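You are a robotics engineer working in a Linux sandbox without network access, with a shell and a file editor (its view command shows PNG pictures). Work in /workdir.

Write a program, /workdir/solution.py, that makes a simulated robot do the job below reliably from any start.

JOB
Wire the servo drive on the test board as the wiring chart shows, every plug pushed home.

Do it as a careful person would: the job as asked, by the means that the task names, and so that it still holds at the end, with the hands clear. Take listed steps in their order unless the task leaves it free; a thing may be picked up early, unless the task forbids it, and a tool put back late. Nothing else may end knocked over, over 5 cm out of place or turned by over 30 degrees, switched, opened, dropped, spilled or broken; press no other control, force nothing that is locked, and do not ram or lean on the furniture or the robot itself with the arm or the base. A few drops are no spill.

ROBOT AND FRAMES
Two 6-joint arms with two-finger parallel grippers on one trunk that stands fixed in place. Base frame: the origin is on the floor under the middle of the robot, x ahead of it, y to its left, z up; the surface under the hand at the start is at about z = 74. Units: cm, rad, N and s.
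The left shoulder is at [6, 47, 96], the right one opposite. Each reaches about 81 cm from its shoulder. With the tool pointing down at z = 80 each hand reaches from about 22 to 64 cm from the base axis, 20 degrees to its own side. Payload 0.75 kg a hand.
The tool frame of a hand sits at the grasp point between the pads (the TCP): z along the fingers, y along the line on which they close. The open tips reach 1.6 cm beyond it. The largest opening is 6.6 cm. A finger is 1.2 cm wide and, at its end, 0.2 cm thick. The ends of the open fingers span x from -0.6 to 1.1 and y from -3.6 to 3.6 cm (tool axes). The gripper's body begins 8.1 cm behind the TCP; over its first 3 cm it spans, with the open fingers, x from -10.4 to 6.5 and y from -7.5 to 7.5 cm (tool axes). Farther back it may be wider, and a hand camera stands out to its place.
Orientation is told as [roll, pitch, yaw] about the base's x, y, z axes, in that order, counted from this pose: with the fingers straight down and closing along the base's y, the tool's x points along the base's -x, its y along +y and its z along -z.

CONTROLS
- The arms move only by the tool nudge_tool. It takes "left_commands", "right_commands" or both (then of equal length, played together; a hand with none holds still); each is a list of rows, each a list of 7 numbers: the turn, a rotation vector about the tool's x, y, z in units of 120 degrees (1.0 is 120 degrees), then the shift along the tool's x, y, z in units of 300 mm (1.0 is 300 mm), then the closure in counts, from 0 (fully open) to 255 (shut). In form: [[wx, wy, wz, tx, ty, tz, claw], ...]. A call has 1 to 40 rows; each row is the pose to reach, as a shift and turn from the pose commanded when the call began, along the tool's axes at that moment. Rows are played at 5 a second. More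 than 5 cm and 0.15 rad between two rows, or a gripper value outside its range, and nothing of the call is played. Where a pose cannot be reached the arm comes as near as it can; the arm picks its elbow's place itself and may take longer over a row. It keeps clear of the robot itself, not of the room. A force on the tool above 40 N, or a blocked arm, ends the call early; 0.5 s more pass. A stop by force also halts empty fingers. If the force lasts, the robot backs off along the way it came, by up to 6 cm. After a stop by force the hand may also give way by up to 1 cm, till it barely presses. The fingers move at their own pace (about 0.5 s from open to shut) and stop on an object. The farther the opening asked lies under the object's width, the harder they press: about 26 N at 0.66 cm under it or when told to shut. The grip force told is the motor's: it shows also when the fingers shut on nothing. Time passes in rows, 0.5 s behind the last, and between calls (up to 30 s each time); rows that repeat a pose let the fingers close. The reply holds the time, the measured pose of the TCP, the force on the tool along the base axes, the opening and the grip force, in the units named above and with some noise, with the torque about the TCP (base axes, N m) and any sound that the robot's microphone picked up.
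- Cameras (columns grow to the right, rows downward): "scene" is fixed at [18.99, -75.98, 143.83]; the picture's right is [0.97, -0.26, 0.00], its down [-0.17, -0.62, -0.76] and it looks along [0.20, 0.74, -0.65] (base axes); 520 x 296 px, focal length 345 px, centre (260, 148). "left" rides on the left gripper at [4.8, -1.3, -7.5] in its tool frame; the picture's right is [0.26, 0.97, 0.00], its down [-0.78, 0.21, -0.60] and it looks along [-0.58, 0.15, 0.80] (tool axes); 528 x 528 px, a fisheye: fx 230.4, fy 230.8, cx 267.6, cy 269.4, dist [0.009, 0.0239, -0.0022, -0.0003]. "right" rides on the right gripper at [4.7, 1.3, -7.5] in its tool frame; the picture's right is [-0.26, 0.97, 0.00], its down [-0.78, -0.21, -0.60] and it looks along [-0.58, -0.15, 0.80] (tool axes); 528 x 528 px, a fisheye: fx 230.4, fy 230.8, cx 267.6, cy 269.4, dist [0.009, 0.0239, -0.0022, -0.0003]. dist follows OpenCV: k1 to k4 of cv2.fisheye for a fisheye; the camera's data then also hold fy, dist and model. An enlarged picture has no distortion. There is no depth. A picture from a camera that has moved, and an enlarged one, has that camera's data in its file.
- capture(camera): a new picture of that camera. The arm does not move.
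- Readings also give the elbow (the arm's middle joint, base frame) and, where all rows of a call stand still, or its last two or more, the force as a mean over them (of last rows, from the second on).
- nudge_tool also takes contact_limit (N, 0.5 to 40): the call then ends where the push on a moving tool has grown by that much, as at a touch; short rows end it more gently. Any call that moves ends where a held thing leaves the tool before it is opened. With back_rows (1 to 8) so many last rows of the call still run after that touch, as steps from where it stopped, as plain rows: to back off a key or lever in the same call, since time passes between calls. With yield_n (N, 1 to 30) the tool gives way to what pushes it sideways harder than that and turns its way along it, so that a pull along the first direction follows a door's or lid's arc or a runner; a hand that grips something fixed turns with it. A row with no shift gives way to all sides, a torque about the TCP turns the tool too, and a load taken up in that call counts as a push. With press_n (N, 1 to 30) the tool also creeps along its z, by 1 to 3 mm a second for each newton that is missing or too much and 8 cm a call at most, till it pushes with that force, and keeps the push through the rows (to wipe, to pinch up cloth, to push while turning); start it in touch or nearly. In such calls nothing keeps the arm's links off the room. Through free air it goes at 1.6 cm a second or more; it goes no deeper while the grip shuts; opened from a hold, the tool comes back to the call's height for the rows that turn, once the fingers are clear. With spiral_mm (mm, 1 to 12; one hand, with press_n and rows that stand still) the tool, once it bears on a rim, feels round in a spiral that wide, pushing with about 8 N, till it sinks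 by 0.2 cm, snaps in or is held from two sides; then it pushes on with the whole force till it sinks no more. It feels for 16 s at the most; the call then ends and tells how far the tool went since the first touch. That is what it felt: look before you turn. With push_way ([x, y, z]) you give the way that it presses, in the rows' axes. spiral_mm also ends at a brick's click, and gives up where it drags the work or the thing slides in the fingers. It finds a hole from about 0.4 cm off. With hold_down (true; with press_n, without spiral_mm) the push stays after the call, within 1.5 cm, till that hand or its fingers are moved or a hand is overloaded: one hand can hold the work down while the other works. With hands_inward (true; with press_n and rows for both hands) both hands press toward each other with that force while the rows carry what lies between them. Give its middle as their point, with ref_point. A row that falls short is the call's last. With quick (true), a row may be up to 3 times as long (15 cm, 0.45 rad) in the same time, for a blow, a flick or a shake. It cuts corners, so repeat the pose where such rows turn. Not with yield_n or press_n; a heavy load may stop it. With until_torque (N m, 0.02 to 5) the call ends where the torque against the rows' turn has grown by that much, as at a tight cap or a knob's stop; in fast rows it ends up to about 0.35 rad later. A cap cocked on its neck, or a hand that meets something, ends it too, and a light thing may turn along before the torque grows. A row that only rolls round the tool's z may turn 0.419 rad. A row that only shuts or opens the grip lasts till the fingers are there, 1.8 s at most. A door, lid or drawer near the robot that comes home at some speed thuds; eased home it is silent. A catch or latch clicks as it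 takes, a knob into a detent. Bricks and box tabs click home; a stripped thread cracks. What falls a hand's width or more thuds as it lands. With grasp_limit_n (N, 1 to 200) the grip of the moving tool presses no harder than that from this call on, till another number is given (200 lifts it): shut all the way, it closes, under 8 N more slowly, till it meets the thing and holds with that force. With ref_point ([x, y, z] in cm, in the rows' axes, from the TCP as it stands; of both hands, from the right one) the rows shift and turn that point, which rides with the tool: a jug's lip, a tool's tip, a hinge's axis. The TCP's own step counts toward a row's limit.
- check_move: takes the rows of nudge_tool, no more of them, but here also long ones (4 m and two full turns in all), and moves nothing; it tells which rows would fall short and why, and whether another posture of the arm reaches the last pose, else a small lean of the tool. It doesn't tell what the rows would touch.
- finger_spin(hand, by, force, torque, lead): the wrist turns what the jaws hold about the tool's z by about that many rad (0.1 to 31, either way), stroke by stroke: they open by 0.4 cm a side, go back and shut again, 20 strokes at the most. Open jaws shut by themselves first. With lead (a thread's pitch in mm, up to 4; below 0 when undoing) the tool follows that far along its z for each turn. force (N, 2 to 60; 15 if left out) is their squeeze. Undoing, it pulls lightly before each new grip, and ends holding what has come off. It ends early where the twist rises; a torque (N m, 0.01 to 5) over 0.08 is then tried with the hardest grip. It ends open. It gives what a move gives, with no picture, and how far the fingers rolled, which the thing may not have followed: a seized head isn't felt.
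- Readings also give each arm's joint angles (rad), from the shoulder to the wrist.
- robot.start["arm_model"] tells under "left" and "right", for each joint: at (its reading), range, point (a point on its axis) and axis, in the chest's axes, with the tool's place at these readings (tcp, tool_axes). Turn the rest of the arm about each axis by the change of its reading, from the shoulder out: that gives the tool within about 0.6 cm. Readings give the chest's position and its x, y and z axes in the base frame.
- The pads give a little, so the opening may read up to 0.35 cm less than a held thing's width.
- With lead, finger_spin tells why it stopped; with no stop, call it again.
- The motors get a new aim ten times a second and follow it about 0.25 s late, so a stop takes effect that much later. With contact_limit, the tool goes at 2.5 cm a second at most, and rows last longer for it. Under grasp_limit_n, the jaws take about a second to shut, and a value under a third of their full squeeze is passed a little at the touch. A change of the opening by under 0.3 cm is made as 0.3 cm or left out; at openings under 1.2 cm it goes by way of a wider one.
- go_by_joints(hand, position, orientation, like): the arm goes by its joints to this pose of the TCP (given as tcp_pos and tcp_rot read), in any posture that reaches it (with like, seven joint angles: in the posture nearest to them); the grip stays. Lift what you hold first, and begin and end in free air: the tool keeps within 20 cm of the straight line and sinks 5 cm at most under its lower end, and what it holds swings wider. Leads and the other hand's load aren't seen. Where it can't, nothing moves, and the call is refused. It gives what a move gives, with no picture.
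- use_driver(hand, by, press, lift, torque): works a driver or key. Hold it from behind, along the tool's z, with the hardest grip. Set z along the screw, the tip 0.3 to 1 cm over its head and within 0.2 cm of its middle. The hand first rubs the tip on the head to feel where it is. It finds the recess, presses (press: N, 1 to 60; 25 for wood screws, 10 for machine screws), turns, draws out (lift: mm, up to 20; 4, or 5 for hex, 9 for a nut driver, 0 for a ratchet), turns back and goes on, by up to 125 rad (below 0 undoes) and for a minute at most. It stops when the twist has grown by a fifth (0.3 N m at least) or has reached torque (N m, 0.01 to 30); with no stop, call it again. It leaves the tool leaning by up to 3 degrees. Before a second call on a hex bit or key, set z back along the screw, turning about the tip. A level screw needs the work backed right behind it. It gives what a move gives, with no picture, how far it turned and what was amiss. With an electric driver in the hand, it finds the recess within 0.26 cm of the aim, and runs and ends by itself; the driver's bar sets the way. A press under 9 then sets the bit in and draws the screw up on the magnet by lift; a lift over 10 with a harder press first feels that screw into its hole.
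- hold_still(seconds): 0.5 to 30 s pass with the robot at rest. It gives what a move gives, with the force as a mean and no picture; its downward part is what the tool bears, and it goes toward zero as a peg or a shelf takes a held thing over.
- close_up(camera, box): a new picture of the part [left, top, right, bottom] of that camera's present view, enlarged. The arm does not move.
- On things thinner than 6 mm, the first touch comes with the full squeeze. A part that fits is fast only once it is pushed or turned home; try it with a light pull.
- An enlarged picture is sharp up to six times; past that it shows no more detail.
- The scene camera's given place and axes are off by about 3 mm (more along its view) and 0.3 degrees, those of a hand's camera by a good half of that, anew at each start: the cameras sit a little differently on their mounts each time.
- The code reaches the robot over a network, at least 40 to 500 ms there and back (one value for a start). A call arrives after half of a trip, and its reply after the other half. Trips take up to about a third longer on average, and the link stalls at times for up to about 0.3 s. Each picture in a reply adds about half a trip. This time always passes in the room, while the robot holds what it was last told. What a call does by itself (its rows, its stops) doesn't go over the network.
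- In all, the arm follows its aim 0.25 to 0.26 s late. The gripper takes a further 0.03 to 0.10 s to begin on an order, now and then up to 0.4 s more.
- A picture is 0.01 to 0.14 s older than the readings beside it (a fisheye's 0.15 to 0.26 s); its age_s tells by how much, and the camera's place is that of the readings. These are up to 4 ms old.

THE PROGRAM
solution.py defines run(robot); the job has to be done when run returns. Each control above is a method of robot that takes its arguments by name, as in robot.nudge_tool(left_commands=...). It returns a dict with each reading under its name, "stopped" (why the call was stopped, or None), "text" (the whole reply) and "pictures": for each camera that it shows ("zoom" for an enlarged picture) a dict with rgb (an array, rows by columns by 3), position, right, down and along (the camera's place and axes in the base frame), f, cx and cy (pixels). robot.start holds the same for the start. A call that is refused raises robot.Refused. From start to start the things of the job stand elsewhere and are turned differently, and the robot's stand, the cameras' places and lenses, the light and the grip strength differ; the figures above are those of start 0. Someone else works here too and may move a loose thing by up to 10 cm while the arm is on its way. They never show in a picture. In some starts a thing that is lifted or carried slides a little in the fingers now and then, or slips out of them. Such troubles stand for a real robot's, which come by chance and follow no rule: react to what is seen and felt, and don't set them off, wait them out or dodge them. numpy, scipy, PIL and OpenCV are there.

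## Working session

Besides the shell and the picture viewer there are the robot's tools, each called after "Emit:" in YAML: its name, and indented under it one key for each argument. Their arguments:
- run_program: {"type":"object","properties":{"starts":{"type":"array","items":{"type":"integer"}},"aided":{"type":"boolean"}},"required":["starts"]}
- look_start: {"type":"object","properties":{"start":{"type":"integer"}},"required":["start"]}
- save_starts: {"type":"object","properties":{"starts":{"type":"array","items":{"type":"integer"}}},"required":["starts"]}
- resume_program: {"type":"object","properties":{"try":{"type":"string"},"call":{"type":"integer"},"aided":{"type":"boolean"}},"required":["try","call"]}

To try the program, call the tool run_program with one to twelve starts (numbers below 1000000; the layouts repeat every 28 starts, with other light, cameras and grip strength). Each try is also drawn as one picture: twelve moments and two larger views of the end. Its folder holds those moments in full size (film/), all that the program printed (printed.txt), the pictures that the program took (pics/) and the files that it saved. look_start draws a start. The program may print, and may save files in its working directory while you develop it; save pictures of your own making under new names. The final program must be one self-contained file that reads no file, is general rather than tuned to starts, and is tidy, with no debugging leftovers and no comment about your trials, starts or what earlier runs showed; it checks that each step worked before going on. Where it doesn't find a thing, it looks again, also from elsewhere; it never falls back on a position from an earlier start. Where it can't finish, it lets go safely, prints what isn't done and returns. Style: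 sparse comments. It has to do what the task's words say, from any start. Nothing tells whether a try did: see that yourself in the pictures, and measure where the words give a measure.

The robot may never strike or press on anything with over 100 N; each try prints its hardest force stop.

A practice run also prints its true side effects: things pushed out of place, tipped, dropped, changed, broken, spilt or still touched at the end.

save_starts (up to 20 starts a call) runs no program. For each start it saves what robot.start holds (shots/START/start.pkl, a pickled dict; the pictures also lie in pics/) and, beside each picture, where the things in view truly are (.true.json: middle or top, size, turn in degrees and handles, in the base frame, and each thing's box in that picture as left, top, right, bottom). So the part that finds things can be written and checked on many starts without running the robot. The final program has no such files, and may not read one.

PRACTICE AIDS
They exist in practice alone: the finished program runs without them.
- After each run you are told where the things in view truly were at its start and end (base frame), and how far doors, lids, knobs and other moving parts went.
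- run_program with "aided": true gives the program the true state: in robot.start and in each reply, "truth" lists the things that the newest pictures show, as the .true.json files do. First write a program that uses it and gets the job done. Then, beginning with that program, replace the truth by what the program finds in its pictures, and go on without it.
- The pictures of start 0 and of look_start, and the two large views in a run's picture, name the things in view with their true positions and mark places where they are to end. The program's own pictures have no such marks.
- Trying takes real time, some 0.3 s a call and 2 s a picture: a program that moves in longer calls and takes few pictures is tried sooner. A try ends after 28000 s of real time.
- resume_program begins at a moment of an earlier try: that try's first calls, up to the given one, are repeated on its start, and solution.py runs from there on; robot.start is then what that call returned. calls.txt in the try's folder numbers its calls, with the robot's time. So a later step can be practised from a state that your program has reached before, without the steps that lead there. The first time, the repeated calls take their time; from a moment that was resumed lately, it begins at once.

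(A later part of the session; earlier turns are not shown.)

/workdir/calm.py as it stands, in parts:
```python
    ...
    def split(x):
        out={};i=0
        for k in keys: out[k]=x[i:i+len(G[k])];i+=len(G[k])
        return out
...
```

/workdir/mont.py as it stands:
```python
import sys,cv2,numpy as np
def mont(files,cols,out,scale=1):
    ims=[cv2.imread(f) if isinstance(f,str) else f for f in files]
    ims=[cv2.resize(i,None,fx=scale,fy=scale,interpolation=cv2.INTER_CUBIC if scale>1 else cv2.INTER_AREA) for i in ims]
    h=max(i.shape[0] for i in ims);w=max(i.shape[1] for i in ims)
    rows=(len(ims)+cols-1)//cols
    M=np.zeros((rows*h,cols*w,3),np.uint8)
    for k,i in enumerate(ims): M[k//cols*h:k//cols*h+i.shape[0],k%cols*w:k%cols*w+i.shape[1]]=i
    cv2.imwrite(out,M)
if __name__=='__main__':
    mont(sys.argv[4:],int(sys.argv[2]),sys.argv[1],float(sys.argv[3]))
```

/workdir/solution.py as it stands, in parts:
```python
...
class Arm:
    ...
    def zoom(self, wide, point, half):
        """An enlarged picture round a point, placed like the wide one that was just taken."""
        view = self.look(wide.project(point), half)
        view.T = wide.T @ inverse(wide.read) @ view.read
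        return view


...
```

View /workdir/v/a.png

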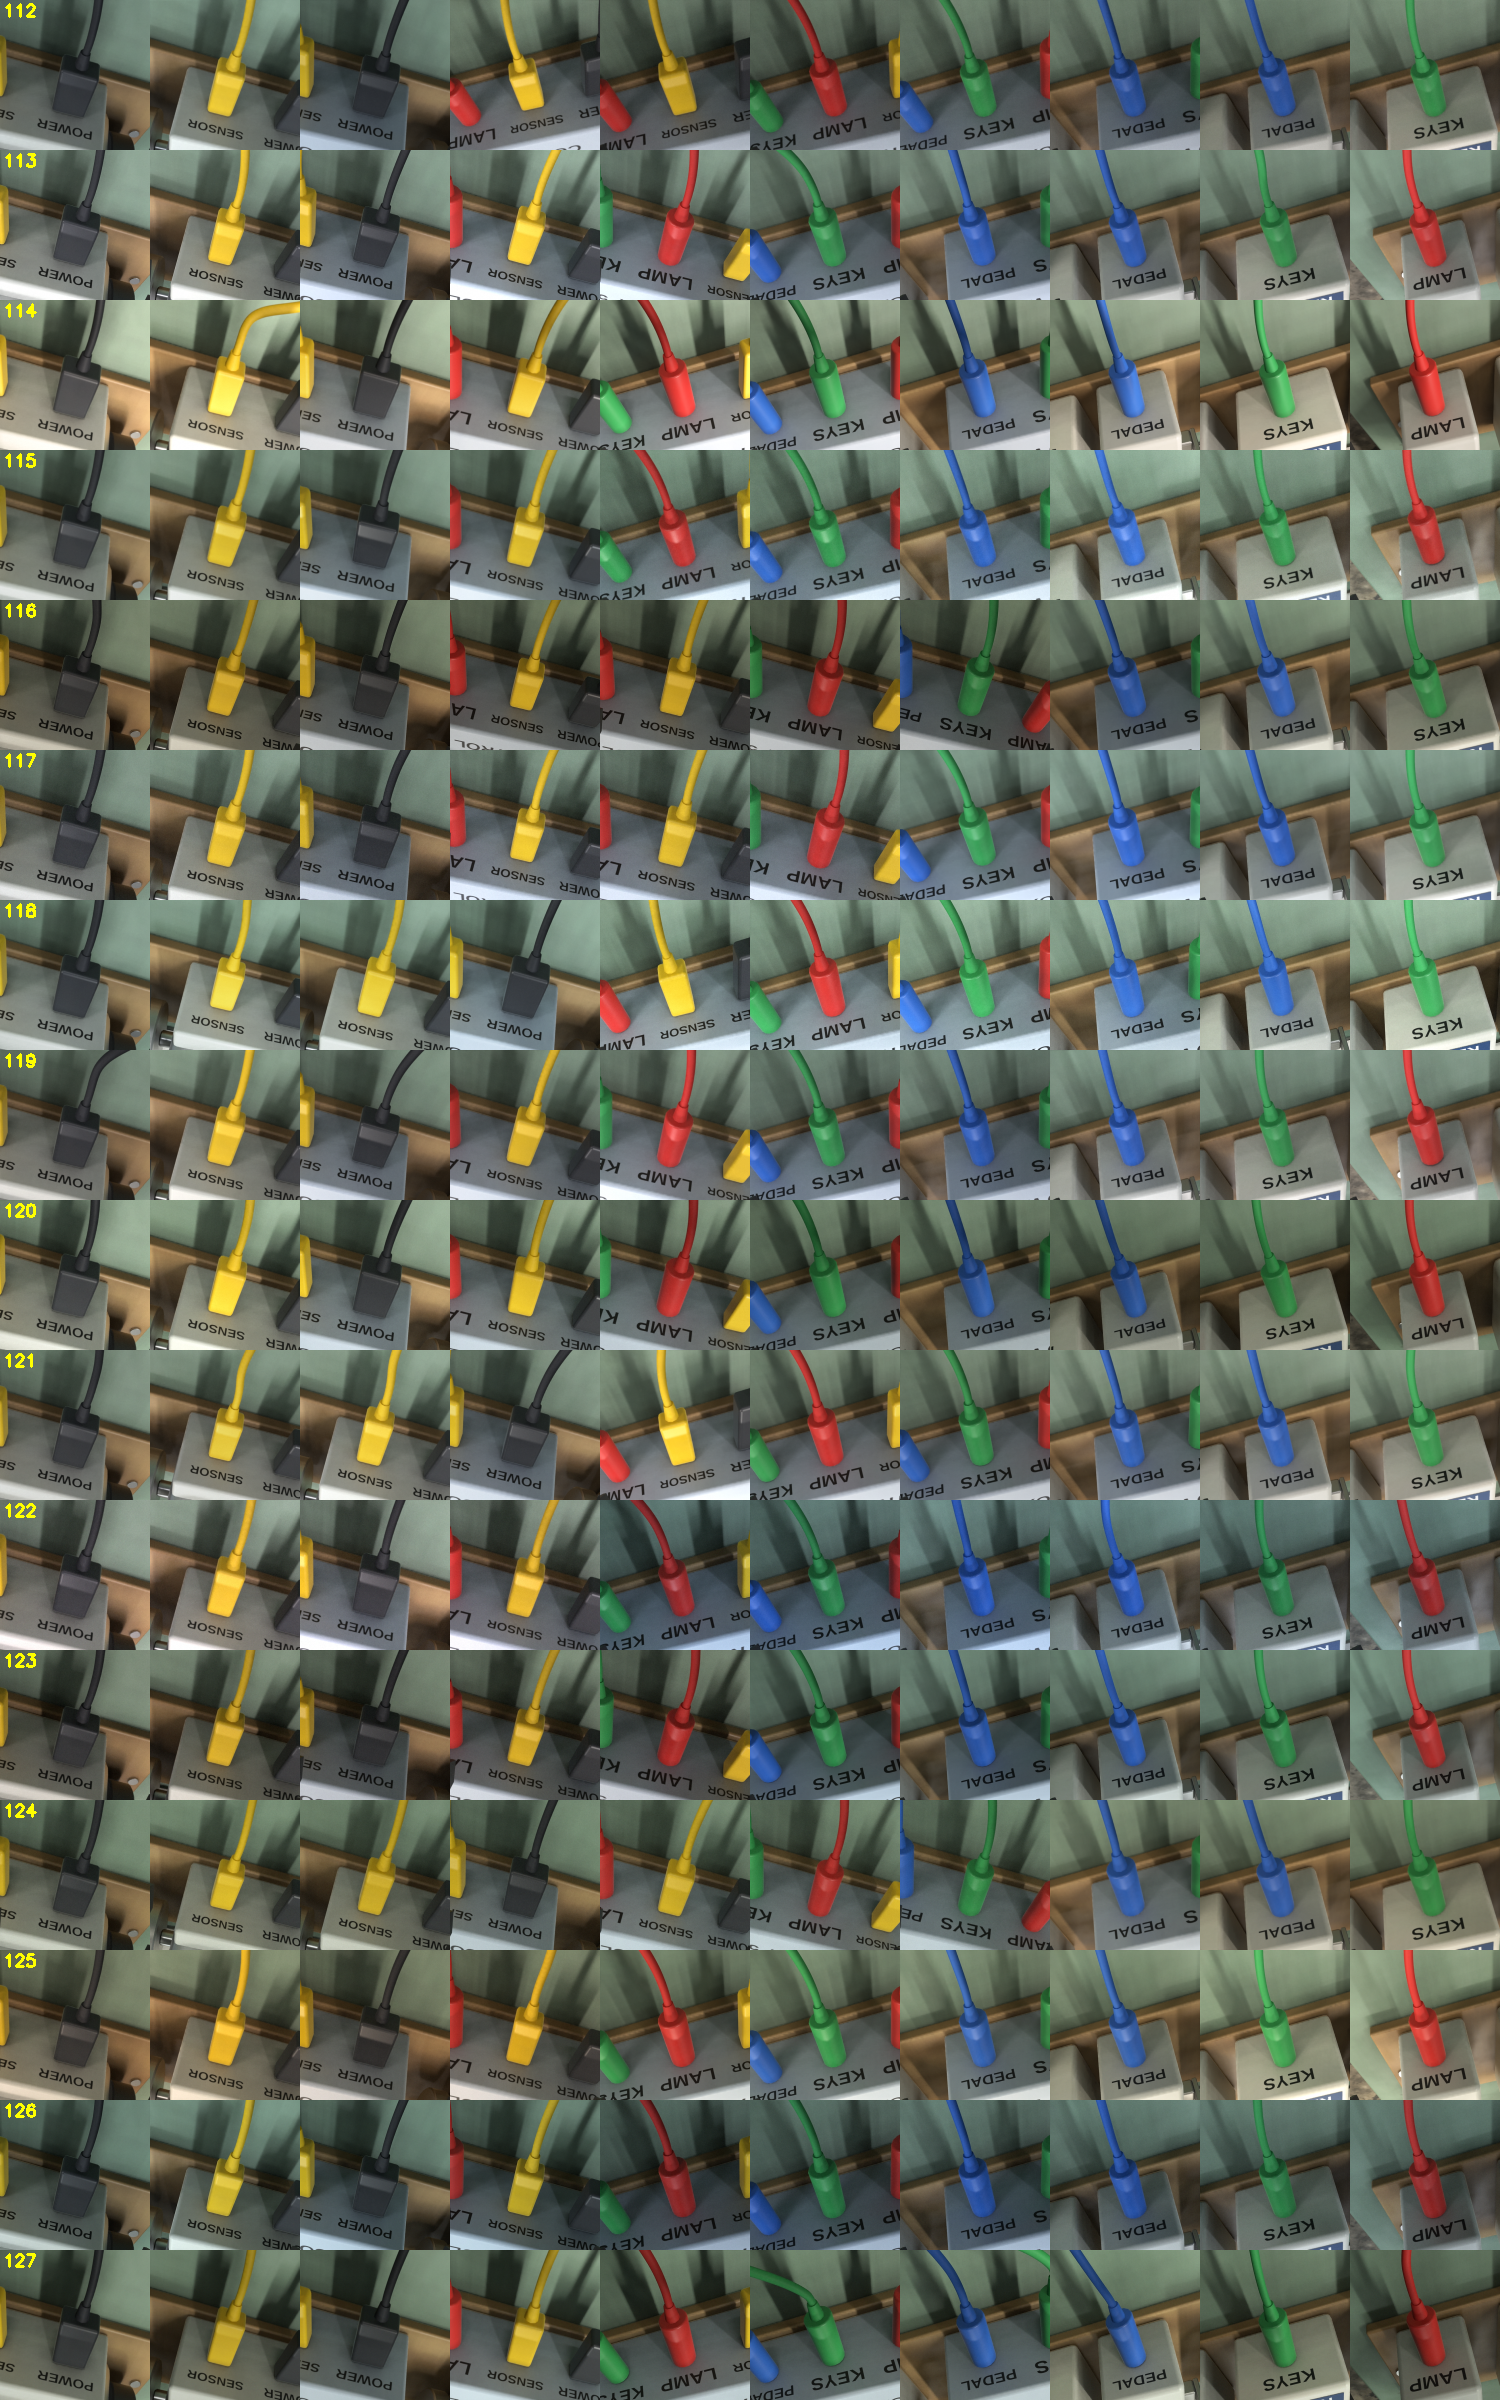

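```bash
cd /workdir && cat ends.py; ls runs/030_start112 | head -20; grep -n "#" solution.py | head -60
```

```text
import sys,glob,cv2
from mont import mont
ims=[]
for r in sorted(sum((glob.glob(f'runs/{n}_start*') for n in sys.argv[1:]),[])):
    fs=sorted(glob.glob(r+'/pics/*zoom.png'),key=lambda f:int(f.split('/')[-1].split('_')[0]))[-10:]
    for k,f in enumerate(fs[::-1]):
        im=cv2.resize(cv2.imread(f),(150,150),interpolation=cv2.INTER_AREA)
        if k==0: cv2.putText(im,r.split('start')[1],(3,16),0,0.55,(0,255,255),2)
        ims.append(im)
mont(ims,10,'v/a.png',1.0)
calls.txt
film
film.png
pics
printed.txt
solution.py
22:WRIST = -19.97 * EZ  # in the tool's frame
30:# The lettering of the five labels, 84 x 28 pixels each.
51:# ---------------------------------------------------------------- geometry
155:# ---------------------------------------------------------------- pictures
220:# ---------------------------------------------------------------- the board
292:# How far a camera's pose strays from what the calibration explains.
410:# ---------------------------------------------------------------- arms
653:# ---------------------------------------------------------------- outlines
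725:# ---------------------------------------------------------------- plugs
728:# Width and height, or the diameter, of each plug's body and of its tip.
768:        self.span = 51.0 if word == "LAMP" else 37.5  # from the middle of one plug to that of the other
769:        self.filled = {}  # for each socket with a plug in it: whether that is home
848:        # Shadows and the floor beyond the table's edge are dark, too.
959:# ---------------------------------------------------------------- the chart
991:# ---------------------------------------------------------------- planning
995:# What stands on the board: least x, least y, greatest y and top.
1128:# ---------------------------------------------------------------- the table
1208:            # The lead lies in a closed loop, which is followed from the plug's rear.
1236:        # A plug is too wide to be hidden; it counts as lying under a cord that runs on unbroken.
1304:            # The cords are stiff: an end that the hand moves toward is shoved ahead.
1318:# ---------------------------------------------------------------- the job
1320:# Sideways and upward offsets (cm) with which a socket is tried, one after the other.
1322:# Inner leads come before those whose loops would lie round them.
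1328:# What a fit raises on a picture that shows too little.
1342:        # Counted for each socket:
1345:    # ------------------------------------------------------------ looking
1422:        # The outline looks a little small, and a rear end that seems too low also seems too far in.
1445:    # ------------------------------------------------------------ on the table
1630:    # ------------------------------------------------------------ at the sockets
1643:        # Seen from behind, a pitch looks larger than it is, and the tip higher and farther out.
1744:    # ------------------------------------------------------------ the order of things
```

```bash
cd /workdir && cat > ends2.py <<'E'
import glob,cv2
from mont import mont
ims=[]
for s in (112,116,117,118,121,124):
    r=glob.glob(f'runs/03[01]_start{s}')[0]
    fs=sorted(glob.glob(r+'/pics/*zoom.png'),key=lambda f:int(f.split('/')[-1].split('_')[0]))[-11:]
    print(s,[f.split('/')[-1].split('_')[0] for f in fs])
    rev=fs[::-1]
    pick=[rev[10]]+([rev[4],rev[3]] if s in (112,116,117) else [rev[2],rev[1]])
    for k,f in enumerate(pick):
        im=cv2.resize(cv2.imread(f),(260,260),interpolation=cv2.INTER_AREA)
        cv2.putText(im,f"{s} {f.split('/')[-1].split('_')[0]}",(3,16),0,0.55,(0,255,255),2)
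        ims.append(im)
mont(ims,6,'v/b.png',1.0)
E
python3 ends2.py; tail -32 runs/030_start118/calls.txt | cut -c1-150; sed -n 1744,1856p solution.py
```

```text
112 ['461', '464', '467', '470', '474', '477', '480', '483', '488', '491', '494']
116 ['573', '576', '579', '582', '588', '591', '594', '597', '600', '603', '606']
117 ['478', '481', '484', '487', '490', '496', '499', '502', '505', '508', '511']
118 ['543', '547', '550', '553', '556', '559', '562', '567', '570', '573', '576']
121 ['622', '625', '628', '631', '634', '637', '640', '645', '648', '651', '655']
124 ['560', '563', '566', '569', '574', '577', '580', '583', '586', '589', '592']
503 815.6 s close_up
504 817.6 s nudge_tool
505 817.8 s capture
506 818.1 s close_up
507 820.1 s nudge_tool
508 820.3 s capture
509 820.7 s close_up
510 822.7 s nudge_tool
511 822.9 s capture
512 823.3 s close_up
513 827.9 s nudge_tool
514 828.0 s capture
515 832.6 s nudge_tool
516 832.8 s capture
517 833.2 s close_up
518 835.7 s nudge_tool
519 835.9 s capture
520 836.3 s close_up
521 838.3 s nudge_tool
522 838.5 s capture
523 838.9 s close_up
524 840.9 s nudge_tool
525 841.0 s capture
526 841.4 s close_up
527 842.4 s nudge_tool
528 843.3 s go_by_joints
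529 846.6 s nudge_tool
530 846.8 s capture
531 847.9 s nudge_tool
532 848.9 s go_by_joints
533 850.8 s nudge_tool
534 850.9 s capture
    # ------------------------------------------------------------ the order of things

    def urgency(self, survey, lead):
        """A lead that may fall comes first, then those that lie on top, are begun or lie in front."""
        tries = sum(self.tries[y] for y in lead.sockets)
        return (30 * survey.hangs(lead) - 8 * survey.overlaid(lead) + 5 * len(lead.filled) - 20 * (tries // 9)
                - 0.5 * ORDER.index(lead.word) + 0.05 * survey.courses[lead][:, 0].mean())

    def blocked(self, survey, lead):
        y = lead.free()[0]
        return self.misses[y] > 1 or self.tows[y] < 3 and survey.would_hook(lead, y)

    def advance(self, leads):
        """Brings one plug into its socket, or nearer to that."""
        survey = self.survey()
        lead = max(leads, key=lambda lead: self.urgency(survey, lead))
        if not lead.filled and self.tows[lead.sockets[0]] and self.blocked(survey, lead):
            survey.swap_ends(lead)
            if survey.next_plug(lead) is None or self.blocked(survey, lead):
                survey.swap_ends(lead)
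        y = lead.free()[0]
        self.tries[y] += 1
        P = survey.next_plug(lead)
        if P is None:
            P = self.search(lead, survey.courses[lead][-1])
        if P is None:
            for at in lead.free():
                if any(self.depths(lead, at)):
                    lead.filled[at] = False
                    return
        if P is None or self.blocked(survey, lead):
            return self.tow(survey, lead, y)
        effort, grip, arm = min(((*self.planner.direct(arm, lead, P, y), arm) for arm in self.arms), key=lambda c: c[0])
        least = min(self.planner.cost(arm, lead, y, grip) for arm in self.arms for grip in PLAIN)
        Q = None
        if effort > least + 1 + self.relays[y]:
            self.relays[y] += 1
            arm, grip, Q = self.planner.relay(self.arms, lead, P, y, survey.places(lead, P, y)) or (arm, grip, None)
        if grip is None:
            return self.tow(survey, lead, y)
        try:
            self.handle(survey, arm, lead, P, grip, y, Q)
        except self.troubles as trouble:
            self.misses[y] += 1 + isinstance(trouble, Entangled)
            raise

    def handle(self, survey, arm, lead, P, grip, y, Q):
        """Takes the plug at P to the place Q on the table or, without one, into the socket at y."""
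        held = self.pick(arm, lead, P, grip, y, Q is None)
        try:
            if self.tows[y] < 4 and self.holds_more(arm, lead, held):
                raise Entangled("another lead has come up with the plug")
            if lead.flat and arm.width() < (lead.width + lead.height) / 2 - 0.11:
                return self.turn_over(arm, lead, held, survey.places(lead, P, y), y)
            if Q is not None:
                return self.put_back(arm, lead, held, [Q, *survey.places(lead, Q, y)])
            if not lead.filled:
                self.draw_out(arm, lead, held, survey)
            level = held @ rolled(-self.planner.pushing(arm, lead, y, inverse(held))[1])
            arm.travel(plugged(y, -3.0, 3.0) @ inverse(level), HIGH - 1, settle=0)
        except self.troubles:
            if arm.width() > 1:
                self.put_back(arm, lead, held, [P, *survey.places(lead, P, y)])
            raise
        self.deliver(arm, lead, level, y, survey.places(lead, lead.lying(-12, y, 0), y))

    def step(self):
        """Does the next thing; tells whether there is more to do."""
        if any(arm.popped for arm in self.arms):
            self.inspect()
        for lead in self.leads:
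            for y, home in lead.filled.items():
                if not home and self.reseats[y] < PATIENCE:
                    self.reseat(lead, y)
                    return True
        leads = [lead for lead in self.leads if lead.free() and self.tries[lead.free()[0]] < PATIENCE]
        if not leads:
            return not self.inspect()
        self.advance(leads)
        return True

    def work(self):
        for _ in range(90):
            try:
                if not self.step():
                    return
            except self.troubles:
                self.withdraw()

    def withdraw(self):
        for arm in self.arms:
            try:
                self.let_go(arm)
                arm.aim_known = False
                self.park(arm)
            except self.troubles:
                pass


def run(robot):
    job = Job(robot)
    try:
        job.prepare()
    except job.troubles as trouble:
        print(f"Not done: no lead is wired ({trouble}).")
    else:
        job.work()
    finally:
        job.withdraw()
    for lead in job.leads:
        for y in lead.sockets:
            if not lead.filled.get(y):
                print(f"Not done: the {lead.colour} lead is not home in a {lead.word} socket.")
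```

View /workdir/v/b.png

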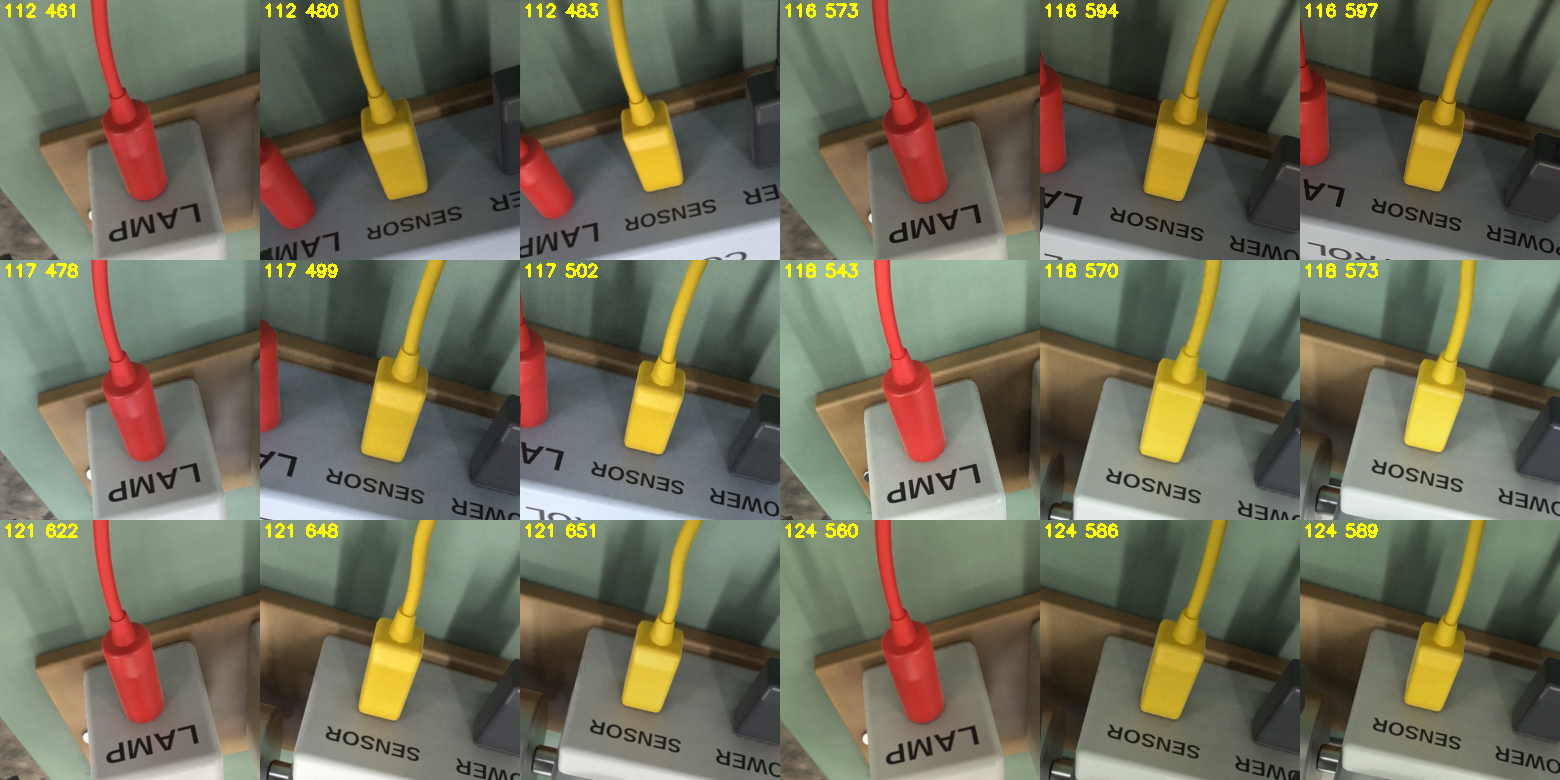

